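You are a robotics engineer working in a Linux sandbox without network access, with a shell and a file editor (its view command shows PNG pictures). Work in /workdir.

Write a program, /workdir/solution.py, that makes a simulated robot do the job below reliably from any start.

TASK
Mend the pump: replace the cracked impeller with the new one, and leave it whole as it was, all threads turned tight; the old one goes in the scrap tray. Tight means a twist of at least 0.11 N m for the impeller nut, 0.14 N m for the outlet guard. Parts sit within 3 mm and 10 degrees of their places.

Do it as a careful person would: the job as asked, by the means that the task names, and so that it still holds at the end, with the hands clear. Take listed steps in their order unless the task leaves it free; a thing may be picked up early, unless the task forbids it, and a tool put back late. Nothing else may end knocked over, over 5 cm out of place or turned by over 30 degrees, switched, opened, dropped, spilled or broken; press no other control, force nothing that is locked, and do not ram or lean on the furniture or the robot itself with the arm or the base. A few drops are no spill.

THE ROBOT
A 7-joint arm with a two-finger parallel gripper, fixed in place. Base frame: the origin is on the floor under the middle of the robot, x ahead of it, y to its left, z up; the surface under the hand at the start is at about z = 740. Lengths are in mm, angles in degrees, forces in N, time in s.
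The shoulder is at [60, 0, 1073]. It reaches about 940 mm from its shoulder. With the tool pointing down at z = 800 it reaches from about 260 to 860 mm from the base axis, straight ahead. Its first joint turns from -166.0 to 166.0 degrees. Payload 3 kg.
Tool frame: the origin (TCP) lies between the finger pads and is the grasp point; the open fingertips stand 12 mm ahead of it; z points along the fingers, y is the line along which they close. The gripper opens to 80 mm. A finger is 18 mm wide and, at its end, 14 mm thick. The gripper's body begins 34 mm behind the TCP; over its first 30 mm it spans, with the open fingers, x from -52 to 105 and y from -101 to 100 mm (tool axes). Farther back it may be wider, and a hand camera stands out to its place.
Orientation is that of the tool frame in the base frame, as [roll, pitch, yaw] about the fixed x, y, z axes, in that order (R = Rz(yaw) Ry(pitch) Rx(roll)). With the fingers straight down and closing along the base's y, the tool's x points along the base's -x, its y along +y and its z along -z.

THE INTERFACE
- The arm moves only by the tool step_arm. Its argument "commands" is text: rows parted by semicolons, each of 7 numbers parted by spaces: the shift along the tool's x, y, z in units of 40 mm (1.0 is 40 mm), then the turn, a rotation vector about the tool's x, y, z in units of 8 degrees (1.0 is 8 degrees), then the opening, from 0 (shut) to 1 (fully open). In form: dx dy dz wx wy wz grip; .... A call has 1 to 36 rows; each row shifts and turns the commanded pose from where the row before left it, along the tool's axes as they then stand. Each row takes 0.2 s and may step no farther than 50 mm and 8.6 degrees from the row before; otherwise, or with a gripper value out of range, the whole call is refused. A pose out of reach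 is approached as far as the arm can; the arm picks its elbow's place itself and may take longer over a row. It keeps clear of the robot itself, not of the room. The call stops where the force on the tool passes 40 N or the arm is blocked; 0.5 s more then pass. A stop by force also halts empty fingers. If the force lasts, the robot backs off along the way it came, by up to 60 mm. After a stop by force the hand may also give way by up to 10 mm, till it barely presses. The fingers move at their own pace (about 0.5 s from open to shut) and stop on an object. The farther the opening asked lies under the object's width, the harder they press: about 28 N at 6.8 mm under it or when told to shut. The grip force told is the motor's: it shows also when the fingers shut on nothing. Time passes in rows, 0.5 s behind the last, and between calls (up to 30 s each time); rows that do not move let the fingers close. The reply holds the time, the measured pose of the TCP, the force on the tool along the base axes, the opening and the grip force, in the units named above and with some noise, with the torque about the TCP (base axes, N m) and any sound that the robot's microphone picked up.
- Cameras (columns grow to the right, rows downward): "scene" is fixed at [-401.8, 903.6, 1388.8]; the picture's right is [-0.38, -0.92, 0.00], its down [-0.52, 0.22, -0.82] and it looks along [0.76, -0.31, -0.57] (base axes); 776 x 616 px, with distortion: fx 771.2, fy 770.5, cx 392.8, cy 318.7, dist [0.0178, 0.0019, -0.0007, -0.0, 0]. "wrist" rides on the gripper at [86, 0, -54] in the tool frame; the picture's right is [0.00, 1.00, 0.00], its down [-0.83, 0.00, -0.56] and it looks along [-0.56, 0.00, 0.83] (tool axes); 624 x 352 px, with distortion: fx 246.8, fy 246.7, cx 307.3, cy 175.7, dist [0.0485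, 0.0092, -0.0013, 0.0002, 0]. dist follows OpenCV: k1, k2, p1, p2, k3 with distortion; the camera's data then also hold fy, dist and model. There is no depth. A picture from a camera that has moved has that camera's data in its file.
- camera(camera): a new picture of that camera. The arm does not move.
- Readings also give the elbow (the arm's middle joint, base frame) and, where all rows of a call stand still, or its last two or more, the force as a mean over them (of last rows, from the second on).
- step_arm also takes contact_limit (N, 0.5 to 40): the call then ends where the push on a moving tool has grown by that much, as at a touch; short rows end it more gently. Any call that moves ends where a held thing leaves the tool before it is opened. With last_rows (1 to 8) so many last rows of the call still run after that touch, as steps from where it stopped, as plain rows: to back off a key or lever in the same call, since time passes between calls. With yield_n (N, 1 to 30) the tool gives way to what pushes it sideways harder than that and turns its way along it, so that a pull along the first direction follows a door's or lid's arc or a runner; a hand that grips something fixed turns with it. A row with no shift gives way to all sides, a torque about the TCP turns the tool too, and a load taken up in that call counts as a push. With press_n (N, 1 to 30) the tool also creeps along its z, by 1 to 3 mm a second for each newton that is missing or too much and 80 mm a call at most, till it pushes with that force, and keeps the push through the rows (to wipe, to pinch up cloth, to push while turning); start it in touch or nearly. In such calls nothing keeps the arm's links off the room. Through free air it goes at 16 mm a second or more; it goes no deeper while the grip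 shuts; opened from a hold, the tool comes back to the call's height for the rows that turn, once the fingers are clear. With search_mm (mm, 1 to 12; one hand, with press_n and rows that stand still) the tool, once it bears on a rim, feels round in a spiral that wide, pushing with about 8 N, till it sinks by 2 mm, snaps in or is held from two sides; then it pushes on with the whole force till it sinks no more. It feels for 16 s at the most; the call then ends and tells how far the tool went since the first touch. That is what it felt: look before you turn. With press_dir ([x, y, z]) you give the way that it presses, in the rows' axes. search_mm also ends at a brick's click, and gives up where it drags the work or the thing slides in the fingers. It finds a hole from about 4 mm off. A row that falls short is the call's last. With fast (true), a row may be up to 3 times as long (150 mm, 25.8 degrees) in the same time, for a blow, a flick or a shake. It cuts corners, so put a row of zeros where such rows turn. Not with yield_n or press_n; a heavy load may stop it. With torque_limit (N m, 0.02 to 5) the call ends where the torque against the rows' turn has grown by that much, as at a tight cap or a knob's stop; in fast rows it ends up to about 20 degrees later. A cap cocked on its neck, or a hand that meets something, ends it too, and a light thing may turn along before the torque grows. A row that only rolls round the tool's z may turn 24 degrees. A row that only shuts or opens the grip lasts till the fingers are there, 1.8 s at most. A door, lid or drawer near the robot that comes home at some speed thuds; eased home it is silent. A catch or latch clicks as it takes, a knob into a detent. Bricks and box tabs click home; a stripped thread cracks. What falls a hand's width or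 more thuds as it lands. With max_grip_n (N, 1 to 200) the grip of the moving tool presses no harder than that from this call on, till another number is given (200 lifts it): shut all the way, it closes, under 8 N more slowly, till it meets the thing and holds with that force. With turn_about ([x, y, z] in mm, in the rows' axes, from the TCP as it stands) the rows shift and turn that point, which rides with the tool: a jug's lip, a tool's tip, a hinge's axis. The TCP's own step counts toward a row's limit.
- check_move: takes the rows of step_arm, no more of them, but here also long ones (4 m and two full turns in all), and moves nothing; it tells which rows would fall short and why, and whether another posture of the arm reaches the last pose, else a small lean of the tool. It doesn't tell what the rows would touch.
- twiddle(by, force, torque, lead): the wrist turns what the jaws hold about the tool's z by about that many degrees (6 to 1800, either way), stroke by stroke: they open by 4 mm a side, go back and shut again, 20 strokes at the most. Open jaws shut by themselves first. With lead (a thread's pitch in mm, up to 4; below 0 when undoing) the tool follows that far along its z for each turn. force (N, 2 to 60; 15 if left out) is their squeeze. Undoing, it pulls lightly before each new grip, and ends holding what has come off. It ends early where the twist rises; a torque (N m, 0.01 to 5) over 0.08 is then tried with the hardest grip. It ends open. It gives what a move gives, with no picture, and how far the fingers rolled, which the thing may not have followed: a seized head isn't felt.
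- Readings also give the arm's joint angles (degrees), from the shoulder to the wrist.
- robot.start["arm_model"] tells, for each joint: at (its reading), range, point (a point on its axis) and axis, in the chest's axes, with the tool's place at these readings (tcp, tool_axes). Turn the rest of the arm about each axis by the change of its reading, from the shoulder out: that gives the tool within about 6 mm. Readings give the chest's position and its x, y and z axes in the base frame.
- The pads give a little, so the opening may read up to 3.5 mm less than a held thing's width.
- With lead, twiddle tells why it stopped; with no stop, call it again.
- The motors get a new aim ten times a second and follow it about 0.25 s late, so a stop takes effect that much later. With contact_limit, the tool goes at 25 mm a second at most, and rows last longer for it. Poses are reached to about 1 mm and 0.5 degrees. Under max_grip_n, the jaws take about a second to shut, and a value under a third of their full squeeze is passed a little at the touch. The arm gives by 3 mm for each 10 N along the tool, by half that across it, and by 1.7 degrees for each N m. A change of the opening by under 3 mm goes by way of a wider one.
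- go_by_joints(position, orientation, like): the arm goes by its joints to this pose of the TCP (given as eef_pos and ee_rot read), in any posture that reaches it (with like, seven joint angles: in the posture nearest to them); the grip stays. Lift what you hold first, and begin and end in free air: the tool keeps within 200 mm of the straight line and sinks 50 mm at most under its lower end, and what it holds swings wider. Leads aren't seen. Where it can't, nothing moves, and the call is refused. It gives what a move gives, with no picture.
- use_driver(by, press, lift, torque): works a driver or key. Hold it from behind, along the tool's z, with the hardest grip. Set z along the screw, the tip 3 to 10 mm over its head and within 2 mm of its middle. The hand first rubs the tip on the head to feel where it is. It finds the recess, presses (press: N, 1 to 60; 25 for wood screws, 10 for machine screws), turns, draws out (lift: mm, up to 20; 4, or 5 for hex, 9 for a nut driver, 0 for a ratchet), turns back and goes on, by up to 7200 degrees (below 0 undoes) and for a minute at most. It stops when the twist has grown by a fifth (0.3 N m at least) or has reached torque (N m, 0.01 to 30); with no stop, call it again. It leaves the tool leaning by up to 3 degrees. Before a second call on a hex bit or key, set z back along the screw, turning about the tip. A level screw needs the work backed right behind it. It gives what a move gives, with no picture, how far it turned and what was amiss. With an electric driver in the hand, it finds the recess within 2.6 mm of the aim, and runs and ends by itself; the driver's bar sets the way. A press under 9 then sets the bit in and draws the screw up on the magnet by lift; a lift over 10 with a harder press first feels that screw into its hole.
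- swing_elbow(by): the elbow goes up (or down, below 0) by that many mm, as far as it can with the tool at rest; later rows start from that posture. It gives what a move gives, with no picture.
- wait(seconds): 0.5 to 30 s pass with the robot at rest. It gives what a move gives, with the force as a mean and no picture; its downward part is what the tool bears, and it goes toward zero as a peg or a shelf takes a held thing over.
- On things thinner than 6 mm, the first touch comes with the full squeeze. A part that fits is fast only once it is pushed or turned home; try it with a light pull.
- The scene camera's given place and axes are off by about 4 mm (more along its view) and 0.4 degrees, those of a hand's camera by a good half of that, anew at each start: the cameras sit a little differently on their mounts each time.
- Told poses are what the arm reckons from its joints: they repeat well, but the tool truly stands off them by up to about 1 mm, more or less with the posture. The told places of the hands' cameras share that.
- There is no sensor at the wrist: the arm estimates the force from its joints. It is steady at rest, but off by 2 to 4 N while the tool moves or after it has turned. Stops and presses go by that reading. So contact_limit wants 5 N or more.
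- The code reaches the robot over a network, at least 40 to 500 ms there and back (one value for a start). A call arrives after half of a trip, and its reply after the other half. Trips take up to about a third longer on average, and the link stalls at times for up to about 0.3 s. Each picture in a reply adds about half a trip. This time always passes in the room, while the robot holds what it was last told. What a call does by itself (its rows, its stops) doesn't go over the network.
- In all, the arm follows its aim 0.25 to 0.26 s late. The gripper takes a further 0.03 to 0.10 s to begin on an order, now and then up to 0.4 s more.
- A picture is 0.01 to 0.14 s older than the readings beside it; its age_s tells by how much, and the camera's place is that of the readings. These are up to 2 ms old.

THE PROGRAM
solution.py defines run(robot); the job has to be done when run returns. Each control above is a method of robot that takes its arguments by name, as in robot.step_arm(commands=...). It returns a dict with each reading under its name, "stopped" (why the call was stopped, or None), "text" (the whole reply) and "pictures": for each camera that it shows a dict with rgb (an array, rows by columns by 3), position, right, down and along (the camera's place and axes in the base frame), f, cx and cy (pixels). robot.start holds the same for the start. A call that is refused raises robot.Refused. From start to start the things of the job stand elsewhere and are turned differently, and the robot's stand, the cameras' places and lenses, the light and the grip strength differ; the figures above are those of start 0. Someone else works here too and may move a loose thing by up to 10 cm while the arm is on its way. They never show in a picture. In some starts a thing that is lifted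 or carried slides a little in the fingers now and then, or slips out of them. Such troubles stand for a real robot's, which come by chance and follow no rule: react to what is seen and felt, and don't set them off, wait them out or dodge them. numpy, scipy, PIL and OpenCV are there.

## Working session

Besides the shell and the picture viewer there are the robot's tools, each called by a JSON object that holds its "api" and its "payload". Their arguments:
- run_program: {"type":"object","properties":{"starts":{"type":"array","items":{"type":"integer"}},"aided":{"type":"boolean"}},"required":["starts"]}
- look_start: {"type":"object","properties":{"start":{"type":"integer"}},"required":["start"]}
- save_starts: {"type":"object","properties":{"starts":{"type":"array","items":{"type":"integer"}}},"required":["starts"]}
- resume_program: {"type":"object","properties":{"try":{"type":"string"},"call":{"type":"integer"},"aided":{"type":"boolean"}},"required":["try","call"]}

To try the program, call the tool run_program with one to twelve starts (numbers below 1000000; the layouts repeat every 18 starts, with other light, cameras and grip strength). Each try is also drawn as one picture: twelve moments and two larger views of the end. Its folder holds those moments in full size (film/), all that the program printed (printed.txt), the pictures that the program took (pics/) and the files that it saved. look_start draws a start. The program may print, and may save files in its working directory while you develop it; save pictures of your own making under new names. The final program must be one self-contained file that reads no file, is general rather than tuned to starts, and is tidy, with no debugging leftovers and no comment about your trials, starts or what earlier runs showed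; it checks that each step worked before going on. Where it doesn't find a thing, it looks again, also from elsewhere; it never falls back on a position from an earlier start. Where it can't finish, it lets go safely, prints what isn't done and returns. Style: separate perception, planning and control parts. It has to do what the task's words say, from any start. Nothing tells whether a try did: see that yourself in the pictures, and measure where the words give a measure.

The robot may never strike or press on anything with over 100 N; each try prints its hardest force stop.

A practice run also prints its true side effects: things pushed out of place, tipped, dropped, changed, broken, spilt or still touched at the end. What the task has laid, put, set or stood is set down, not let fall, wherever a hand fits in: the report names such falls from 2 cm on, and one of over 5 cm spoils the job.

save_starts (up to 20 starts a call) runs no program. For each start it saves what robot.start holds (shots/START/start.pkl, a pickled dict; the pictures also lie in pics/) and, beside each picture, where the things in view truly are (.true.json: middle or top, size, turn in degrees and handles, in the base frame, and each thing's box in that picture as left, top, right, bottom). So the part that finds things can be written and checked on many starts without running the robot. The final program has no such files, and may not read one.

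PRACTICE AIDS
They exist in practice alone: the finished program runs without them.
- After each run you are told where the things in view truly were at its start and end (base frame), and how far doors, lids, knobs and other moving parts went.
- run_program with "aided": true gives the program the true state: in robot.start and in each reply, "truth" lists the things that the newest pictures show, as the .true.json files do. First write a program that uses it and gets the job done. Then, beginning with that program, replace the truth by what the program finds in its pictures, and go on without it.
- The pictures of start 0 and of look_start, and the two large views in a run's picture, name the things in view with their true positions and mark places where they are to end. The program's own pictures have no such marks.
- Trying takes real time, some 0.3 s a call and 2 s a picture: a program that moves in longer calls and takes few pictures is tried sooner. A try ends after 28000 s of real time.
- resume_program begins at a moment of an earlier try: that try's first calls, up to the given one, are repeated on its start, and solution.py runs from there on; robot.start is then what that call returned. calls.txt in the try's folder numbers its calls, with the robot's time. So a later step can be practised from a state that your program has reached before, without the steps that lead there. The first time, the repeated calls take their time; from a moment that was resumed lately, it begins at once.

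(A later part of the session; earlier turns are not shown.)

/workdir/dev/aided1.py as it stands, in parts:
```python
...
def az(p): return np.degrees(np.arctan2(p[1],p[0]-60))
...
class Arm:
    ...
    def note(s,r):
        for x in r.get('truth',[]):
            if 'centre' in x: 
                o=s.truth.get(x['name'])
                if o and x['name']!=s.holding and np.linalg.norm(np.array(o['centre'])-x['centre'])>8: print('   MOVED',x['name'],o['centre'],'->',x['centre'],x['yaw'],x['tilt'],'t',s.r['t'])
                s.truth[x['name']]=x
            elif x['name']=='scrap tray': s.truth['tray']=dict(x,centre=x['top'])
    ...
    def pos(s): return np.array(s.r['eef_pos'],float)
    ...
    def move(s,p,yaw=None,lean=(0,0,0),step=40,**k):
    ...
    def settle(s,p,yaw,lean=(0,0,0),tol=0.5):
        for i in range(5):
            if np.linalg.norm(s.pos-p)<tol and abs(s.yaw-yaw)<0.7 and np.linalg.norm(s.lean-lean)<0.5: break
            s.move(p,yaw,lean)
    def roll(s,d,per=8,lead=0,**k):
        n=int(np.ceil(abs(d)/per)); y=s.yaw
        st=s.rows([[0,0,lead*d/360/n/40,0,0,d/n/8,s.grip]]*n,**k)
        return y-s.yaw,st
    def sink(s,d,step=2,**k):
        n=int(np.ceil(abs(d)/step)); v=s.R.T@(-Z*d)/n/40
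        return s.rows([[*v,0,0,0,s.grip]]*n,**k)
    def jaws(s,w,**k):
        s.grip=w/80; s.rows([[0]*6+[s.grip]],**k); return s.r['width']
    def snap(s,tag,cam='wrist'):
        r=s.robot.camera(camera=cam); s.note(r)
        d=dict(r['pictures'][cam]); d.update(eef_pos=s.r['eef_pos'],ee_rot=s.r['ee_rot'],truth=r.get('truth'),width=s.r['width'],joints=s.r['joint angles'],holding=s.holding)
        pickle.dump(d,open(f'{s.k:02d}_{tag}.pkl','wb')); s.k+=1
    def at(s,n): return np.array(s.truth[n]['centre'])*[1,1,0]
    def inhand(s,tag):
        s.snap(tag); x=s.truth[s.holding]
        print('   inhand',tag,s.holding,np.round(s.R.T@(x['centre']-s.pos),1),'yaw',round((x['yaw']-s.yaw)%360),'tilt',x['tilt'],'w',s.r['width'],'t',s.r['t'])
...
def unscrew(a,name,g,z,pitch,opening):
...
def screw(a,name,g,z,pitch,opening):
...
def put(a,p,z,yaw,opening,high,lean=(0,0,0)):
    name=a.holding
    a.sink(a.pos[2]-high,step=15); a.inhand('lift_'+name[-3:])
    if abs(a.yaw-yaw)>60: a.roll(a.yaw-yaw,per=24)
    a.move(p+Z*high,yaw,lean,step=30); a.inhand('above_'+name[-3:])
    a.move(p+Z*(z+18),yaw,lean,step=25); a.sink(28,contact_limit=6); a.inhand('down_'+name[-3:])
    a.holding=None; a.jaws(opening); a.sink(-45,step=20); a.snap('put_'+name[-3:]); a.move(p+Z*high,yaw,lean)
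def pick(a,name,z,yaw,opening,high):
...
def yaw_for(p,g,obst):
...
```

```bash
cd /workdir && ls && ls dev runs && cat dev/aided1.py
```

```text
dev
pics
runs
shots
solution.py
start0
dev:
aided1.py
e1.py
e10.py
e11.py
e2.py
e3.py
e4.py
e5.py
e6.py
e7.py
e8.py
e9.py
lib0.py
mont.py
ortho.py

runs:
002_start0
003_start0
004_start0
005_start0
006_start0
007_start0
008_start0
009_start0
010_start0
011_start0
012_start0
013_start0
014_start1
014_start2
014_start3
014_start4
import numpy as np, pickle
from scipy.spatial.transform import Rotation as Rot
Z=np.array([0,0,1.]); U=np.array([1,-1,0])/2**.5; V=np.array([1,1,0])/2**.5
def att(yaw,lean=(0,0,0)):
    return Rot.from_rotvec(np.array(lean,float),degrees=True).as_matrix()@Rot.from_euler('xyz',[180,0,yaw],degrees=True).as_matrix()
def az(p): return np.degrees(np.arctan2(p[1],p[0]-60))
class Lost(Exception): pass
class Arm:
    def __init__(s,robot): s.robot=robot; s.r=robot.start; s.grip=1.0; s.k=0; s.holding=None; s.truth={}; s.note(robot.start)
    def note(s,r):
        for x in r.get('truth',[]):
            if 'centre' in x: 
                o=s.truth.get(x['name'])
                if o and x['name']!=s.holding and np.linalg.norm(np.array(o['centre'])-x['centre'])>8: print('   MOVED',x['name'],o['centre'],'->',x['centre'],x['yaw'],x['tilt'],'t',s.r['t'])
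                s.truth[x['name']]=x
            elif x['name']=='scrap tray': s.truth['tray']=dict(x,centre=x['top'])
    @property
    def pos(s): return np.array(s.r['eef_pos'],float)
    @property
    def R(s): return Rot.from_euler('xyz',s.r['ee_rot'],degrees=True).as_matrix()
    @property
    def lean(s):
        z=s.R[:,2]; ax=np.cross(-Z,z); n=np.linalg.norm(ax)
        return ax/max(n,1e-9)*np.degrees(np.arctan2(n,-z[2]))
    @property
    def yaw(s):
        x=Rot.from_rotvec(-s.lean,degrees=True).as_matrix()@s.R[:,0]
        y=np.degrees(np.arctan2(x[1],x[0])); est=180+az(s.pos)-s.r['joint angles'][6]
        return y+360*round((est-y)/360)
    def rows(s,rows,**k):
        for i in range(0,len(rows),36):
            s.r=r=s.robot.step_arm(commands=';'.join(' '.join(f'{v:.5f}' for v in q) for q in rows[i:i+36]),**k)
            ex={q:r[q] for q in r if q not in KNOWN and not q.startswith('stopped in row')}
            if ex: print('   EXTRA',r['t'],ex)
            if s.holding and (r['width']<8 or 'left the tool' in (r['stopped'] or '')):
                print('   LOST',s.holding,r['t'],r['eef_pos'],r['width'],r['stopped']); raise Lost()
            if r['stopped']: return r['stopped']
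    def move(s,p,yaw=None,lean=(0,0,0),step=40,**k):
        p=np.array(p,float); p0,y0,l0=s.pos,s.yaw,s.lean; lean=np.array(lean,float)
        if yaw is None: yaw=y0
        n=int(max(1,np.ceil(np.linalg.norm(p-p0)/step),np.ceil(np.hypot(yaw-y0,np.linalg.norm(lean-l0))/8)))
        rows=[];Rc=s.R
        for i in range(1,n+1):
            Rn=att(y0+(yaw-y0)*i/n,l0+(lean-l0)*i/n)
            rows.append([*(Rc.T@(p-p0)/n/40),*(Rot.from_matrix(Rc.T@Rn).as_rotvec(degrees=True)/8),s.grip]); Rc=Rn
        st=s.rows(rows,**k)
        if st and not k: print('   STOP',st,s.r['eef_pos'])
        return st
    def settle(s,p,yaw,lean=(0,0,0),tol=0.5):
        for i in range(5):
            if np.linalg.norm(s.pos-p)<tol and abs(s.yaw-yaw)<0.7 and np.linalg.norm(s.lean-lean)<0.5: break
            s.move(p,yaw,lean)
    def roll(s,d,per=8,lead=0,**k):
        n=int(np.ceil(abs(d)/per)); y=s.yaw
        st=s.rows([[0,0,lead*d/360/n/40,0,0,d/n/8,s.grip]]*n,**k)
        return y-s.yaw,st
    def sink(s,d,step=2,**k):
        n=int(np.ceil(abs(d)/step)); v=s.R.T@(-Z*d)/n/40
        return s.rows([[*v,0,0,0,s.grip]]*n,**k)
    def jaws(s,w,**k):
        s.grip=w/80; s.rows([[0]*6+[s.grip]],**k); return s.r['width']
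    def snap(s,tag,cam='wrist'):
        r=s.robot.camera(camera=cam); s.note(r)
        d=dict(r['pictures'][cam]); d.update(eef_pos=s.r['eef_pos'],ee_rot=s.r['ee_rot'],truth=r.get('truth'),width=s.r['width'],joints=s.r['joint angles'],holding=s.holding)
        pickle.dump(d,open(f'{s.k:02d}_{tag}.pkl','wb')); s.k+=1
    def at(s,n): return np.array(s.truth[n]['centre'])*[1,1,0]
    def inhand(s,tag):
        s.snap(tag); x=s.truth[s.holding]
        print('   inhand',tag,s.holding,np.round(s.R.T@(x['centre']-s.pos),1),'yaw',round((x['yaw']-s.yaw)%360),'tilt',x['tilt'],'w',s.r['width'],'t',s.r['t'])
KNOWN={'stopped','text','t','eef_pos','ee_rot','ft_force','mean force','wrist_torque','width','finger_force','joint angles','elbow','chest position','chest axes','truth','pictures',"joints allow a turn about the tool's z of"}
def unscrew(a,name,g,z,pitch,opening):
    y0=180+az(g)-100
    a.move(g+Z*(z+30),y0); a.jaws(opening); a.settle(g+Z*(z+20),y0)
    a.snap('pre_'+name[-3:]); a.sink(20,contact_limit=7)
    tot=0
    for i in range(12):
        w=a.jaws(0,max_grip_n=200)
        d,st=a.roll(-280,lead=pitch); tot+=d
        p=a.pos; f=a.r['ft_force']
        st=a.sink(-7,step=1.5,contact_limit=7)
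        print('  undo',name,round(tot),w,a.r['finger_force'],p,f,'pull',round(a.pos[2]-p[2],1),bool(st),a.r['ft_force'])
        if not st: a.holding=name; return
        a.jaws(opening); a.roll(a.yaw-y0,per=24); a.settle(g+Z*(z-tot*pitch/360),y0,tol=0.6)
    raise Exception('stuck')
def screw(a,name,g,z,pitch,opening):
    y0=180+az(g)+190
    a.move(g+Z*a.pos[2],180+az(g)); a.inhand('over_'+name[-3:]); a.roll(a.yaw-y0,per=24)
    a.settle(g+Z*(z+20),y0); a.inhand('low_'+name[-3:])
    off=a.at(name)-a.pos*[1,1,0]
    if np.linalg.norm(off)>1.2: a.settle(g-off+Z*(z+20),y0)
    a.sink(24,step=1.5,contact_limit=6); a.inhand('touch_'+name[-3:]); print('  touch',a.pos,a.truth[name]['centre'])
    z0=a.pos[2]; a.sink(0.7); tot=0
    for i in range(12):
        d,st=a.roll(280,lead=pitch,torque_limit=0.25); tot+=d
        print('  do',name,round(tot),a.pos,a.r['ft_force'],a.r['width'],bool(st))
        if st: break
        a.holding=None; a.jaws(opening); a.roll(a.yaw-y0,per=24); a.settle(g+Z*(z0-0.5-tot*pitch/360),y0,tol=0.6); a.jaws(0)
    for lim in (0.25,0.3): d,st=a.roll(20,per=2,torque_limit=lim); print('  tight',lim,round(d,1),bool(st))
    a.holding=None; a.jaws(opening); a.sink(-40,step=20); a.move(g+Z*(z+45),180+az(g)); a.snap('done_'+name[-3:]); print('  ',a.truth[name])
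def put(a,p,z,yaw,opening,high,lean=(0,0,0)):
    name=a.holding
    a.sink(a.pos[2]-high,step=15); a.inhand('lift_'+name[-3:])
    if abs(a.yaw-yaw)>60: a.roll(a.yaw-yaw,per=24)
    a.move(p+Z*high,yaw,lean,step=30); a.inhand('above_'+name[-3:])
    a.move(p+Z*(z+18),yaw,lean,step=25); a.sink(28,contact_limit=6); a.inhand('down_'+name[-3:])
    a.holding=None; a.jaws(opening); a.sink(-45,step=20); a.snap('put_'+name[-3:]); a.move(p+Z*high,yaw,lean)
def pick(a,name,z,yaw,opening,high):
    p=a.at(name); a.grip=1; a.move(p+Z*high,yaw); a.snap('far_'+name[-3:])
    for i in range(3):
        p=a.at(name); a.move(p+Z*(z+45),yaw); a.snap('near_'+name[-3:])
        if np.linalg.norm(a.at(name)-p)<3: break
        a.move(p+Z*high,yaw); a.move(a.at(name)+Z*high,yaw)
    a.jaws(opening); a.settle(p+Z*(z+18),yaw); a.snap('pre_'+name[-3:]); st=a.sink(18,contact_limit=7)
    if st: print('  bumped',a.pos)
    a.jaws(0); a.holding=name; a.inhand('grip_'+name[-3:]); a.sink(a.pos[2]-high,step=20); a.inhand('lift_'+name[-3:])
def yaw_for(p,g,obst):
    best=None
    for d in range(-90,200,10):
        yaw=180+az(p)+d; R=att(yaw); c=1e9
        for o,r in obst:
            q=R.T@(o-p); c=min(c,np.hypot(max(0,q[0]-105,-52-q[0]),max(0,abs(q[1])-101))-r)
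        sc=min(c,15)-abs(d)*0.02
        if best is None or sc>best[0]: best=(sc,yaw)
    return best[1]
def job(a):
    g=a.at('outlet guard'); nat=180+az(g)
    a.move(g-V*40+Z*1040,nat); a.snap('survey'); a.snap('scene','scene')
    a.move(g+Z*950,nat); a.snap('cal')
    for d in (-90,90,180):
        a.roll(a.yaw-nat-d,per=24); a.snap('cal')
    a.move(g+Z*905,nat+180); a.snap('cal'); a.roll(180,per=24); a.snap('cal')
    unscrew(a,'outlet guard',g,867,4,50)
    n=a.at('new impeller'); t=a.at('tray')
    spots=[g+U*u+V*v for u,v in [(300,-110),(190,-120),(300,20),(190,30),(150,-125),(0,-135),(-60,-135)]]
    pg=[p for p in spots if np.linalg.norm(p-n)>125 and np.linalg.norm(p-t)>160][0]
    pn=[p for p in spots[1:]+spots[:1] if np.linalg.norm(p-n)>80 and np.linalg.norm(p-pg)>130 and np.linalg.norm(p-t)>130][0]
    corners=[(g+U*u+V*v,3) for u in (-68,-34,0,34,68) for v in (-60,-30,0,30,60)]
    put(a,pg,797,180+az(pg),55,925); a.snap('scene','scene')
    a.grip=1; a.move(g+Z*925,nat); a.snap('open'); a.move(g+Z*890,nat); a.snap('open')
    unscrew(a,'impeller nut',g,845.5,1,40)
    put(a,pn,753.5,yaw_for(pn,g,corners+[(pg,52)]),40,875); a.snap('scene','scene')
    pick(a,'cracked impeller',834.5,nat,36,885)
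    a.snap('scene','scene'); t=a.at('tray'); r=(t-[60,0,0]); rr=np.linalg.norm(r)
    put(a,t,773,180+az(t),40,885,np.cross(r/rr,Z)*np.clip((rr-770)/4.2,0,30)); a.snap('scene','scene')
    a.grip=1; a.move(g+Z*885,nat); a.snap('shaft')
    a.snap('scene','scene'); n=a.at('new impeller'); y=yaw_for(n,g,corners+[(pg,52)])
    pick(a,'new impeller',767.5,y,36,885)
    y=a.yaw+(-45-a.truth['new impeller']['yaw']); y+=60*round((nat-y)/60)
    a.move(g+Z*885,y,step=30); a.settle(g+Z*873,y); a.inhand('over_imp')
    off=a.at('new impeller')-a.pos*[1,1,0]
    if np.linalg.norm(off)>1.2: a.settle(g-off+Z*873,y)
    a.sink(44,contact_limit=7); a.inhand('in_imp'); a.holding=None; a.jaws(36); a.sink(-45,step=20); a.snap('fitted'); print('  ',a.truth['new impeller'])
    a.snap('scene','scene')
    pick(a,'impeller nut',753.5,yaw_for(a.at('impeller nut'),g,corners+[(pg,52)]),40,875)
    screw(a,'impeller nut',g,845.5,1,40)
    a.move(g+Z*925); a.snap('scene','scene')
    pick(a,'outlet guard',797,180+az(pg),55,925)
    screw(a,'outlet guard',g,867,4,50)
    a.move(g+Z*960); a.snap('scene','scene'); print('DONE')
def run(robot):
    a=Arm(robot)
    try: job(a)
    except Lost:
        a.holding=None; a.snap('lost'); robot.wait(seconds=2); a.snap('lost'); a.snap('lost','scene'); print(a.truth)
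```

```bash
cd /workdir && cat runs/014_start4/printed.txt | cut -c1-400 | head -40; cat dev/mont.py dev/ortho.py
```

```text
   EXTRA 2.9 {'out of reach, approached as far as the arm can': "row 4 (row 4: the arm would meet the robot's body; short by 18.0 mm and 3.0 degrees)"}
   EXTRA 4.9 {'out of reach, approached as far as the arm can': "row 4 (row 4: the arm would meet the robot's body; short by 29.0 mm and 4.0 degrees)"}
   EXTRA 10.9 {'out of reach, approached as far as the arm can': "row 1 (row 1: the arm would meet the robot's body; short by 39.0 mm and 0.0 degrees)"}
   EXTRA 14.2 {'out of reach, approached as far as the arm can': "row 1 (row 1: the arm would meet the robot's body; short by 21.0 mm and 8.0 degrees)"}
   EXTRA 15.9 {'out of reach, approached as far as the arm can': "row 1 (row 1: the arm would meet the robot's body; short by 22.0 mm and 8.0 degrees)"}
   EXTRA 16.7 {'out of reach, approached as far as the arm can': "row 1 (row 1: the arm would meet the robot's body; short by 22.0 mm and 8.0 degrees)"}
   EXTRA 17.5 {'out of reach, approached as far as the arm can': "row 1 (row 1: the arm would meet the robot's body; short by 22.0 mm and 8.0 degrees)"}
   EXTRA 18.2 {'out of reach, approached as far as the arm can': "row 1 (row 1: the arm would meet the robot's body; short by 22.0 mm and 8.0 degrees)"}
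   EXTRA 19.0 {'out of reach, approached as far as the arm can': "row 1 (row 1: the arm would meet the robot's body; short by 22.0 mm and 8.0 degrees)"}
   EXTRA 27.9 {'out of reach, approached as far as the arm can': "row 23 (row 23: the arm would meet the robot's body; short by 0.0 mm and 3.0 degrees)"}
  undo outlet guard -181 0.0 16.6 [  18.   503.9 1008.4] [-0.2, 1.5, -0.5] pull 6.9 False [-0.6, 0.1, -0.6]
   EXTRA 31.5 {'out of reach, approached as far as the arm can': "row 7 (row 7: the arm would meet the robot's body; short by 9.0 mm and 0.0 degrees)"}
   LOST outlet guard 31.5 [18.0, 504.0, 934.2] 0.0 None
{'new impeller': {'name': 'new impeller', 'centre': [300.0, 536.0, 752.0], 'size': [72.0, 69.0, 25.0], 'yaw': 163.0, 'tilt': 0, 'foot_top_z': [740.0, 765.0]}, 'impeller nut': {'name': 'impeller nut', 'centre': [219.0, 643.0, 839.0], 'size': [24.0, 22.0, 14.0], 'yaw': -45.0, 'tilt': 0, 'foot_top_z': [832.0, 846.0]}, 'outlet guard': {'name': 'outlet guard', 'centre': [219.0, 643.0, 840.0], 'size': [
import sys,pickle,numpy as np,cv2
def mont(files,out,scale=2,cols=2,crop=None):
    ims=[]
    for f in files:
        if f.endswith('.pkl'): im=pickle.load(open(f,'rb'))['rgb'][:,:,::-1].copy()
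        else: im=cv2.imread(f)
        if crop: im=im[crop[1]:crop[3],crop[0]:crop[2]]
        im=cv2.resize(im,None,fx=scale,fy=scale,interpolation=cv2.INTER_CUBIC)
        cv2.putText(im,f.split('/')[-1],(5,18),0,0.6,(0,255,0),2); ims.append(im)
    h=max(i.shape[0] for i in ims); w=max(i.shape[1] for i in ims)
    rows=(len(ims)+cols-1)//cols
    W=np.zeros((rows*h,cols*w,3),np.uint8)
    for k,i in enumerate(ims): W[k//cols*h:k//cols*h+i.shape[0],k%cols*w:k%cols*w+i.shape[1]]=i
    cv2.imwrite(out,W)
if __name__=='__main__':
    a=sys.argv[1:]
    crop=None
    if a[0].startswith('crop='): crop=[int(v) for v in a.pop(0)[5:].split(',')]
    mont(a[2:],'/tmp/a.png',float(a[0]),int(a[1]),crop)
import pickle,numpy as np,cv2,json
def project(c,P):
    d=np.asarray(P,float)-c['position']
    z=d@c['along']; x=d@c['right']/z; y=d@c['down']/z
    k1,k2,p1,p2,k3=c['dist']; r2=x*x+y*y; g=1+r2*(k1+r2*(k2+r2*k3))
    return np.stack([c['cx']+c['f']*(x*g+2*p1*x*y+p2*(r2+2*x*x)), c['cy']+c['fy']*(y*g+p1*(r2+2*y*y)+2*p2*x*y)],-1)
def ortho(c,ctr,z,half,res,ang=-45):
    a=np.radians(ang); u=np.array([np.cos(a),np.sin(a),0]); v=np.array([-np.sin(a),np.cos(a),0])
    hx,hy=(half,half) if np.isscalar(half) else half
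    U,V=np.meshgrid(np.arange(-hx,hx+res/2,res),np.arange(hy,-hy-res/2,-res))
    P=np.array([ctr[0],ctr[1],z])+U[...,None]*u+V[...,None]*v
    q=project(c,P).astype(np.float32)
    return cv2.remap(c['rgb'],q[...,0],q[...,1],cv2.INTER_CUBIC)
```

```bash
cd /workdir && python3 -c "
import pickle,json,numpy as np
for i in range(18):
    s=pickle.load(open(f'shots/{i}/start.pkl','rb'))
    t=json.load(open(f'shots/{i}/pics/000_scene.true.json'))
    T=t if isinstance(t,list) else t.get('things',t)
    d={x['name']:x for x in T}
    g=d['outlet guard']; c=g.get('centre',g.get('middle'))
    print(i,s['eef_pos'],s['ee_rot'],s['joint angles'],s['elbow'],'pump',c, 'cam',np.round(s['pictures']['scene']['position']))
s=pickle.load(open('shots/4/start.pkl','rb'))
print(s['arm_model']); print(s.keys())
"; cat runs/014_start4/calls.txt | head -12 | cut -c1-300
```

```text
0 [368.0, 316.0, 1048.1] [-180.0, 0.0, -180.0] [45.5, -16.7, 0.2, 140.4, 0.1, 56.3, 45.7] [51.0, -8.0, 1399.1] pump [290.0, 643.0, 840.0] cam [-402.  904. 1389.]
1 [311.5, 371.9, 1146.1] [179.9, 0.0, 179.9] [54.5, -19.8, 1.2, 128.6, 0.5, 71.2, 55.6] [42.0, -23.1, 1397.8] pump [290.0, 643.0, 840.0] cam [-473.  819. 1884.]
2 [15.1, 518.6, 1109.1] [180.0, 0.0, 179.9] [55.1, -8.0, 38.2, 120.0, 5.4, 66.3, 90.9] [30.0, 46.2, 1394.9] pump [431.0, 573.0, 840.0] cam [ 356. -161. 1451.]
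3 [216.4, 470.8, 1129.8] [180.0, 0.0, -180.0] [70.4, -11.1, 1.2, 122.4, 0.2, 68.7, 71.5] [64.9, 19.0, 1399.0] pump [431.0, 573.0, 840.0] cam [ 336. -464. 1581.]
4 [-188.8, 364.5, 1071.5] [180.0, 0.0, -180.0] [54.2, -41.6, 61.1, 135.7, 37.7, 71.9, 94.2] [-104.0, -104.0, 1335.9] pump [219.0, 643.0, 840.0] cam [-530.  616. 1561.]
5 [416.0, 238.5, 1055.6] [179.8, 0.1, 179.9] [33.7, -19.7, 0.1, 142.0, 0.1, 57.5, 33.8] [35.8, -15.9, 1397.9] pump [360.0, 714.0, 840.0] cam [-235.  756. 1569.]
6 [386.7, 165.8, 1093.0] [180.0, 0.0, 180.0] [24.7, -33.6, 2.0, 147.7, 1.3, 65.9, 25.8] [-38.0, -42.0, 1381.9] pump [396.0, 537.0, 840.0] cam [-591.  286. 1579.]
7 [423.4, 330.4, 1099.8] [180.0, 0.0, -180.0] [41.7, -10.8, 0.5, 126.5, 0.1, 64.3, 42.2] [76.1, 14.9, 1399.0] pump [290.0, 502.0, 840.0] cam [ 320. -208. 1390.]
8 [-136.6, 351.9, 1155.5] [-180.0, 0.0, 180.0] [56.9, -46.1, 47.0, 132.3, 32.1, 84.1, 89.8] [-94.1, -124.9, 1333.2] pump [254.0, 608.0, 840.0] cam [-466.  626. 1610.]
9 [276.8, 458.9, 1137.4] [180.0, 0.0, -180.0] [63.8, -9.3, 0.8, 119.3, 0.2, 70.0, 64.6] [72.2, 28.0, 1397.8] pump [467.0, 608.0, 840.0] cam [-441.  549. 1740.]
10 [408.8, 227.7, 1069.4] [-180.0, 0.0, 180.0] [32.8, -22.6, 0.3, 142.6, 0.1, 60.0, 33.0] [21.0, -24.1, 1395.9] pump [361.0, 502.0, 840.0] cam [ 657. -111. 1344.]
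11 [353.6, 331.9, 1070.4] [-179.8, 0.1, -179.8] [48.6, -17.8, 0.0, 138.0, -0.2, 59.9, 48.5] [47.9, -13.1, 1399.0] pump [325.0, 467.0, 840.0] cam [-686.  408. 1663.]
12 [56.1, 433.4, 1075.4] [-180.0, 0.0, 179.9] [65.7, -21.7, 23.1, 139.0, 9.5, 61.4, 82.9] [11.1, -29.0, 1395.1] pump [325.0, 608.0, 840.0] cam [ 384.  113. 1600.]
13 [151.7, 433.5, 1062.3] [-180.0, 0.1, -180.0] [76.8, -17.4, 1.3, 138.9, 0.3, 58.5, 77.8] [55.0, -15.0, 1399.1] pump [325.0, 537.0, 840.0] cam [ 362.   33. 1602.]
14 [153.0, 341.5, 1087.5] [180.0, 0.0, -180.0] [73.2, -35.8, 1.4, 150.1, 0.9, 65.7, 73.9] [24.0, -112.1, 1378.0] pump [361.0, 714.0, 840.0] cam [-182.  885. 1630.]
15 [314.3, 463.3, 1108.2] [179.9, 0.0, 180.0] [59.5, -4.8, 1.7, 118.6, 0.2, 66.1, 61.1] [86.1, 49.1, 1394.9] pump [290.0, 643.0, 840.0] cam [-282.  674. 1649.]
16 [370.0, 289.6, 1141.6] [-180.0, 0.0, -179.9] [41.8, -24.2, 1.1, 133.1, 0.5, 71.0, 42.6] [19.0, -35.1, 1395.1] pump [325.0, 537.0, 840.0] cam [-348.  548. 1574.]
17 [194.0, 502.1, 1078.6] [-180.0, 0.0, -180.0] [74.2, -5.0, 0.9, 123.3, 0.1, 61.7, 75.0] [74.0, 53.1, 1395.0] pump [360.0, 644.0, 840.0] cam [-135.  874. 1583.]
{'at': [54.2, -41.61, 61.06, 135.74, 37.67, 71.89, 94.2], 'range': [[-164.0, 164.0], [-99.0, 99.0], [-164.0, 164.0], [6.0, 174.0], [-164.0, 164.0], [-33.0, 179.0], [-209.0, 119.0]], 'point': [[60.0, 0.0, 0.0], [60.0, 0.0, 0.0], [-62.8, -170.2, 236.3], [-103.9, -103.7, 262.8], [-182.3, 276.8, 205.3], [-182.3, 276.8, 205.3], [-188.7, 364.5, 98.3]], 'axis': [[0.0, 0.0, 1.0], [-0.811, 0.585, 0.0], [-0.3885, -0.5386, 0.7477], [-0.7753, -0.2475, -0.5811], [-0.0694, 0.9478, -0.3111], [-0.9973, -0.0731, -0.0004], [0.0004, -0.0003, -1.0]], 'slides': [False, False, False, False, False, False, False], 'tcp': [-188.7, 364.5, -1.7], 'tool_axes': [[-1.0, 0.0002, -0.0004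], [0.0002, 1.0, -0.0003], [0.0004, -0.0003, -1.0]]}
dict_keys(['stopped', 'text', 't', 'eef_pos', 'ee_rot', 'ft_force', 'wrist_torque', 'width', 'finger_force', 'joint angles', 'elbow', 'chest position', 'chest axes', 'pictures', 'arm_model'])
1 2.9 s step_arm
2 3.0 s camera
3 3.1 s camera
4 4.9 s step_arm
5 5.0 s camera
6 6.2 s step_arm
7 6.3 s camera
8 8.5 s step_arm
9 8.6 s camera
10 10.0 s step_arm
11 10.1 s camera
12 10.9 s step_arm
```

```bash
cd /workdir && grep -h MOVED runs/*/printed.txt | head; cat > dev/mk2.py <<'EOF'
s=open('dev/aided1.py').read()
s=s.replace("""            ex={q:r[q]""","""            s.note(r)
            ex={q:r[q]""")
s=s.replace("if ex: print('   EXTRA',r['t'],ex)","if ex: print('   EXTRA',r['t'],str(ex)[:150])")
a=s.index("def screw(a"); b=s.index("def put(a")
s=s[:a]+'''def screw(a,name,g,z,pitch,opening):
    y0=180+az(g)+190
    a.move(g+Z*a.pos[2],180+az(g)); a.inhand('over_'+name[-3:]); a.roll(a.yaw-y0,per=24)
    a.settle(g+Z*(z+20),y0); a.inhand('low_'+name[-3:])
    off=a.at(name)-a.pos*[1,1,0]
    if np.linalg.norm(off)>1.2: a.settle(g-off+Z*(z+20),y0)
    a.sink(28,step=1.5,contact_limit=6); a.inhand('touch_'+name[-3:]); print('  touch',a.pos,a.truth[name]['centre'])
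    z0=a.pos[2]; a.sink(0.7); tot=0; left=280
    for i in range(24):
        d,st=a.roll(left,lead=pitch,torque_limit=0.22); tot+=d; left-=d
        print('  do',name,round(tot),a.pos,a.r['ft_force'],a.r['width'],a.r['finger_force'],bool(st))
        if st and left>30:
            d,st=a.roll(24,per=2,torque_limit=0.22); tot+=d; left-=d; print('   again',round(d,1),bool(st))
            if st: break
            if left>30: continue
        a.holding=None; a.jaws(opening); a.roll(a.yaw-y0,per=24); a.settle(g+Z*(z0-0.5-min(tot*pitch/360,6)),y0,tol=0.6); a.jaws(0); left=280
        if tot*pitch/360>7.5: break
    for lim in (0.22,0.3): d,st=a.roll(14,per=2,torque_limit=lim); print('  tight',lim,round(d,1),bool(st))
    a.holding=None; a.jaws(opening); a.sink(-40,step=20); a.move(g+Z*(z+45),180+az(g)); a.snap('done_'+name[-3:]); print('  ',a.truth[name])
'''+s[b:]
a=s.index("def job(a)")
s=s[:a]+'''def retry(a,name,f):
    for i in range(3):
        try: return f(i)
        except Lost:
            a.holding=None; a.snap('lost'); a.robot.wait(seconds=2); a.snap('lost'); a.snap('lost','scene'); print('   AFTERLOSS',a.truth[name])
            a.grip=1; a.move(a.pos*[1,1,0]+Z*940); a.snap('lost')
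            if a.truth[name]['tilt']>10: raise
def job(a):
    g=a.at('outlet guard'); nat=180+az(g)
    a.r=a.robot.swing_elbow(by=300); print('elbow',a.r['joint angles'],a.r['elbow'],a.r['t'])
    a.move(g-V*60+Z*1040,nat); a.snap('survey'); a.snap('scene','scene'); print('survey',a.r['joint angles'])
    p=g-V*90+U*200+Z*1020; a.move(p,180+az(p)); a.snap('survey')
    p=g-V*90-U*180+Z*1020; a.move(p,180+az(p)); a.snap('survey')
    a.move(g+Z*950,nat); a.snap('cal')
    a.move(g+Z*905,nat); a.snap('cal')
    for d in (-90,90,180):
        a.roll(a.yaw-nat-d,per=24); a.snap('cal')
    a.roll(180,per=24)
    def spots():
        n=a.at('new impeller'); t=a.at('tray')
        spots=[g+U*u+V*v for u,v in [(300,-110),(190,-120),(300,20),(190,30),(150,-125),(0,-135),(-60,-135)]]
        return n,t,spots
    corners=[(g+U*u+V*v,3) for u in (-68,-34,0,34,68) for v in (-60,-30,0,30,60)]
    def obst(but): return corners+[(a.at(k),r) for k,r in (('outlet guard',52),) if k!=but]
    def zof(n,d): return a.truth[n]['foot_top_z'][0]+d
    def f(i):
        if i==0: unscrew(a,'outlet guard',g,867,4,50)
        else: pick(a,'outlet guard',zof('outlet guard',57),180+az(a.at('outlet guard')),55,925)
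        n,t,sp=spots()
        pg=[p for p in sp if np.linalg.norm(p-n)>125 and np.linalg.norm(p-t)>160][0]
        put(a,pg,797,180+az(pg),55,925); a.snap('scene','scene')
    retry(a,'outlet guard',f)
    a.grip=1; a.move(g+Z*925,nat); a.snap('open'); a.move(g+Z*885,nat); a.snap('open'); a.roll(-180,per=24); a.snap('open'); a.roll(180,per=24)
    def f(i):
        if i==0: unscrew(a,'impeller nut',g,845.5,1,40)
        else: pick(a,'impeller nut',zof('impeller nut',13.5),nat,40,875)
        n,t,sp=spots(); pg=a.at('outlet guard')
        pn=[p for p in sp[1:]+sp[:1] if np.linalg.norm(p-n)>80 and np.linalg.norm(p-pg)>130 and np.linalg.norm(p-t)>130][0]
        put(a,pn,753.5,yaw_for(pn,g,obst('')),40,875); a.snap('scene','scene')
    retry(a,'impeller nut',f)
    def f(i):
        pick(a,'cracked impeller',zof('cracked impeller',27.5),nat,36,885)
        a.snap('scene','scene'); t=a.at('tray'); r=(t-[60,0,0]); rr=np.linalg.norm(r)
        put(a,t,773,180+az(t),40,885,np.cross(r/rr,Z)*np.clip((rr-770)/4.2,0,30)); a.snap('scene','scene')
    retry(a,'cracked impeller',f)
    a.grip=1; a.move(g+Z*885,nat); a.snap('shaft')
    def f(i):
        a.snap('scene','scene'); n=a.at('new impeller'); y=yaw_for(n,g,obst(''))
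        pick(a,'new impeller',zof('new impeller',27.5),y,36,885)
        y=a.yaw+(-45-a.truth['new impeller']['yaw']); y+=60*round((nat-y)/60)
        a.move(g+Z*885,y,step=30); a.settle(g+Z*873,y); a.inhand('over_imp')
        off=a.at('new impeller')-a.pos*[1,1,0]
        if np.linalg.norm(off)>1.2: a.settle(g-off+Z*873,y)
        a.sink(48,contact_limit=7); a.inhand('in_imp'); a.holding=None; a.jaws(36); a.sink(-45,step=20); a.snap('fitted'); print('  ',a.truth['new impeller'])
    retry(a,'new impeller',f)
    a.snap('scene','scene')
    def f(i):
        pick(a,'impeller nut',zof('impeller nut',13.5),yaw_for(a.at('impeller nut'),g,obst('')),40,875)
        screw(a,'impeller nut',g,845.5,1,40)
    retry(a,'impeller nut',f)
    a.move(g+Z*925); a.snap('scene','scene')
    def f(i):
        pick(a,'outlet guard',zof('outlet guard',57),180+az(a.at('outlet guard')),55,925)
        screw(a,'outlet guard',g,867,4,50)
    retry(a,'outlet guard',f)
    a.move(g+Z*960); a.snap('scene','scene'); print('DONE')
def run(robot):
    import contextlib,io,traceback
    a=Arm(robot); buf=io.StringIO()
    with contextlib.redirect_stdout(buf):
        try: job(a)
        except Exception: print(traceback.format_exc()[-600:])
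    open('log.txt','w').write(buf.getvalue())
    print('\\n'.join([l[:200] for l in buf.getvalue().splitlines() if any(k in l for k in ('LOST','AFTERLOSS','MOVED','STOP','bumped','DONE','Error','Exception'))][:8]))
'''
open('dev/aided2.py','w').write(s)
EOF
python3 dev/mk2.py && cp dev/aided2.py solution.py && python3 -c "import ast;ast.parse(open('solution.py').read())"; df -h /workdir | tail -1; du -sh runs
```

```text
/dev/vda        252G  1.9G   80G   3% /
414M	runs
```

{"api": "run_program", "payload": {"starts": [4,8,5], "aided": true}}

```text
start 4: the program ran to its end; ended at 320 s after 410 calls; force stops 0; side effects: none; picture: runs/015_start4/film.png
truly, at the start (base frame, mm): new impeller middle [300.0, 536.0, 752.0], turned 163.0 degrees; impeller nut middle [219.0, 643.0, 839.0], turned -45.0 degrees; outlet guard middle [219.0, 643.0, 840.0], turned -45.0 degrees; cracked impeller middle [219.0, 643.0, 819.0], turned -45.0 degrees; scrap tray top [43.0, 708.0, 744.0], turned -13.0 degrees
truly, at the end (base frame, mm): new impeller middle [300.0, 536.0, 752.0], turned 163.0 degrees; impeller nut middle [219.0, 643.0, 839.0], turned -45.0 degrees; outlet guard middle [219.0, 643.0, 840.0], turned -45.0 degrees; cracked impeller middle [219.0, 643.0, 819.0], turned -45.0 degrees; scrap tray top [43.0, 708.0, 744.0], turned -13.0 degrees; scrap tray middle [43.0, 708.0, 755.0], turned -13.0 degrees
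   LOST outlet guard 35.0 [-14.5, 520.5, 924.7] 0.0 None
   AFTERLOSS {'name': 'outlet guard', 'centre': [219.0, 643.0, 840.0], 'size': [101.0, 101.0, 60.0], 'yaw': -45.0, 'tilt': 0, 'foot_top_z': [810.0, 871.0]}
   LOST outlet guard 51.4 [-1.5, 526.7, 925.0] 0.0 None
   AFTERLOSS {'name': 'outlet guard', 'centre': [219.0, 643.0, 840.0], 'size': [101.0, 101.0, 60.0], 'yaw': -45.0, 'tilt': 0, 'foot_top_z': [810.0, 871.0]}
   LOST outlet guard 66.9 [-1.0, 527.2, 924.5] 0.0 None
   AFTERLOSS {'name': 'outlet guard', 'centre': [219.0, 643.0, 840.0], 'size': [101.0, 101.0, 60.0], 'yaw': -45.0, 'tilt': 0, 'foot_top_z': [810.0, 871.0]}
   LOST impeller nut 93.7 [-0.3, 527.0, 875.3] 0.0 None
   AFTERLOSS {'name': 'impeller nut', 'centre': [219.0, 643.0, 839.0], 'size': [24.0, 22.0, 14.0], 'yaw': -45.0, 'tilt': 0, 'foot_top_z': [832.0, 846.0]}

start 8: the program ran to its end; ended at 375 s after 410 calls; force stops 0; side effects: none; picture: runs/015_start8/film.png
truly, at the start (base frame, mm): new impeller middle [378.0, 500.0, 752.0], turned 100.0 degrees; impeller nut middle [254.0, 608.0, 839.0], turned -45.0 degrees; outlet guard middle [254.0, 608.0, 840.0], turned -45.0 degrees; cracked impeller middle [254.0, 608.0, 819.0], turned -45.0 degrees; scrap tray top [113.0, 819.0, 744.0], turned -6.0 degrees
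truly, at the end (base frame, mm): new impeller middle [378.0, 500.0, 752.0], turned 100.0 degrees; impeller nut middle [254.0, 608.0, 839.0], turned -45.0 degrees; outlet guard middle [254.0, 608.0, 840.0], turned -45.0 degrees; cracked impeller middle [254.0, 608.0, 819.0], turned -45.0 degrees; scrap tray top [113.0, 819.0, 744.0], turned -6.0 degrees; scrap tray middle [113.0, 819.0, 755.0], turned -6.0 degrees
   LOST outlet guard 36.0 [-4.4, 507.8, 924.8] 0.0 None
   AFTERLOSS {'name': 'outlet guard', 'centre': [254.0, 608.0, 840.0], 'size': [101.0, 101.0, 60.0], 'yaw': -45.0, 'tilt': 0, 'foot_top_z': [810.0, 871.0]}
   LOST outlet guard 55.2 [17.9, 516.3, 924.6] 0.0 None
   AFTERLOSS {'name': 'outlet guard', 'centre': [254.0, 608.0, 840.0], 'size': [101.0, 101.0, 60.0], 'yaw': -45.0, 'tilt': 0, 'foot_top_z': [810.0, 871.0]}
   LOST outlet guard 74.2 [18.4, 515.7, 924.5] 0.0 None
   AFTERLOSS {'name': 'outlet guard', 'centre': [254.0, 608.0, 840.0], 'size': [101.0, 101.0, 60.0], 'yaw': -45.0, 'tilt': 0, 'foot_top_z': [810.0, 871.0]}
   LOST impeller nut 101.9 [18.9, 516.0, 875.0] 0.0 None
   AFTERLOSS {'name': 'impeller nut', 'centre': [254.0, 608.0, 839.0], 'size': [24.0, 22.0, 14.0], 'yaw': -45.0, 'tilt': 0, 'foot_top_z': [832.0, 846.0]}

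start 5: the program ran to its end; ended at 580 s after 326 calls; force stops 0; side effects: none; picture: runs/015_start5/film.png
truly, at the start (base frame, mm): new impeller middle [550.0, 592.0, 752.0], turned -37.0 degrees; impeller nut middle [360.0, 714.0, 839.0], turned -45.0 degrees; outlet guard middle [360.0, 714.0, 840.0], turned -45.0 degrees; cracked impeller middle [360.0, 714.0, 819.0], turned -45.0 degrees; scrap tray top [180.0, 797.0, 744.0], turned -33.0 degrees; blue plug middle [564.0, 342.0, 747.0], turned 17.0 degrees; green plug middle [596.0, 375.0, 747.0], turned 17.0 degrees; red plug middle [629.0, 407.0, 747.0], turned 17.0 degrees; yellow plug middle [661.0, 440.0, 747.0], turned 17.0 degrees
truly, at the end (base frame, mm): new impeller middle [361.0, 714.0, 819.0], turned -45.0 degrees; impeller nut middle [360.0, 714.0, 839.0], turned 72.0 degrees; outlet guard middle [360.0, 714.0, 843.0], turned -178.0 degrees; cracked impeller middle [182.0, 799.0, 756.0], turned -33.0 degrees; scrap tray top [180.0, 797.0, 744.0], turned -33.0 degrees; scrap tray middle [180.0, 797.0, 755.0], turned -33.0 degrees; pump unit leaflet middle [505.0, 988.0, 873.0], turned -33.0 degrees
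DONE
```

```bash
cd /workdir && head -12 runs/015_start4/log.txt | cut -c1-250; head -6 runs/015_start8/log.txt| cut -c1-250; tail -22 runs/015_start5/log.txt | cut -c1-200; python3 dev/mont.py 1 2 shots/4/pics/000_scene.png shots/8/pics/000_scene.png runs/015_start4/01_scene.pkl runs/015_start8/01_scene.pkl
```

```text
elbow [64.3, -32.4, 54.2, 136.8, 28.3, 66.4, 101.6] [-56.3, -87.2, 1366.1] 1.1
   EXTRA 4.3 {'out of reach, approached as far as the arm can': "row 4 (row 4: the arm would meet the robot's body; short by 20.0 mm and 3.0 degrees)"}
survey [8.9, -85.5, 64.7, 129.1, 69.7, 106.3, 31.8]
   EXTRA 5.9 {'out of reach, approached as far as the arm can': "row 2 (row 2: the arm would meet the robot's body; short by 36.0 mm and 4.0 degrees)"}
   EXTRA 7.2 {'out of reach, approached as far as the arm can': "row 3 (row 3: the arm would meet the robot's body; short by 9.0 mm and 2.0 degrees)"}
   EXTRA 8.1 {'out of reach, approached as far as the arm can': "row 1 (row 1: the arm would meet the robot's body; short by 34.0 mm and 3.0 degrees)"}
   EXTRA 9.0 {'out of reach, approached as far as the arm can': "row 1 (row 1: the arm would meet the robot's body; short by 37.0 mm and 4.0 degrees)"}
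   EXTRA 17.2 {'out of reach, approached as far as the arm can': "row 1 (row 1: the arm would meet the robot's body; short by 23.0 mm and 8.0 degrees)"}
   EXTRA 19.0 {'out of reach, approached as far as the arm can': "row 1 (row 1: the arm would meet the robot's body; short by 24.0 mm and 8.0 degrees)"}
   EXTRA 19.8 {'out of reach, approached as far as the arm can': "row 1 (row 1: the arm would meet the robot's body; short by 24.0 mm and 8.0 degrees)"}
   EXTRA 20.6 {'out of reach, approached as far as the arm can': "row 1 (row 1: the arm would meet the robot's body; short by 24.0 mm and 8.0 degrees)"}
   EXTRA 21.4 {'out of reach, approached as far as the arm can': "row 1 (row 1: the arm would meet the robot's body; short by 24.0 mm and 8.0 degrees)"}
elbow [59.9, -44.0, 45.4, 132.5, 30.0, 82.7, 91.8] [-80.2, -124.2, 1341.1] 1.0
   EXTRA 3.5 {'out of reach, approached as far as the arm can': "row 3 (row 3: the arm would meet the robot's body; short by 39.0 mm and 7.0 degrees)"}
survey [12.7, -83.1, 54.1, 128.9, 60.4, 112.4, 42.7]
   EXTRA 5.5 {'out of reach, approached as far as the arm can': "row 1 (row 1: the arm would meet the robot's body; short by 17.0 mm and 2.0 degrees)"}
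   EXTRA 7.5 {'out of reach, approached as far as the arm can': "row 5 (row 5: the arm would meet the robot's body; short by 28.0 mm and 7.0 degrees)"}
   EXTRA 8.8 {'out of reach, approached as far as the arm can': "row 1 (row 1: the arm would meet the robot's body; short by 37.0 mm and 3.0 degrees)"}
  do impeller nut 1681 [360.9 714.5 846.7] [12.1, -1.6, 0.6] 21.8 36.5 False
  do impeller nut 1961 [361.1 714.5 845.3] [10.1, 6.5, 1.7] 22.6 35.8 False
  do impeller nut 2123 [359.8 715.7 845.4] [-1.4, -1.1, -1.5] 22.6 35.4 True
   again 1.9 True
  tight 0.22 0.6 True
  tight 0.3 1.8 True
   {'name': 'impeller nut', 'centre': [360.0, 714.0, 839.0], 'size': [24.0, 22.0, 14.0], 'yaw': 72.0, 'tilt': 0, 'foot_top_z': [832.0, 846.0]}
   inhand grip_ard outlet guard [-0.6 -0.5 27. ] yaw 83 tilt 0 w 33.5 t 523.6
   inhand lift_ard outlet guard [-1.9 -0.2 27.1] yaw 83 tilt 0 w 33.5 t 526.1
   inhand over_ard outlet guard [-0.4 -0.6 28.2] yaw 83 tilt 1 w 33.5 t 529.0
   inhand low_ard outlet guard [-2.   1.7 32.9] yaw 79 tilt 1 w 33.5 t 536.0
   inhand touch_ard outlet guard [-2.1  0.6 33.5] yaw 79 tilt 0 w 33.5 t 541.8
  touch [359.8 716.1 879.5] [360.0, 714.0, 846.0]
  do outlet guard 50 [360.5 715.6 878.7] [-0.2, 0.4, -2.7] 33.5 35.6 True
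   again 24.3 False
  do outlet guard 280 [359.2 715.2 876. ] [8.7, -3.2, 1.5] 33.5 35.2 False
  do outlet guard 303 [359.  714.3 875.5] [-1.8, -1.5, 1.0] 33.9 36.4 True
   again 4.2 True
  tight 0.22 13.8 False
  tight 0.3 14.1 False
   {'name': 'outlet guard', 'centre': [360.0, 714.0, 843.0], 'size': [101.0, 101.0, 60.0], 'yaw': -178.0, 'tilt': 0, 'foot_top_z': [812.0, 873.0]}
DONE
```

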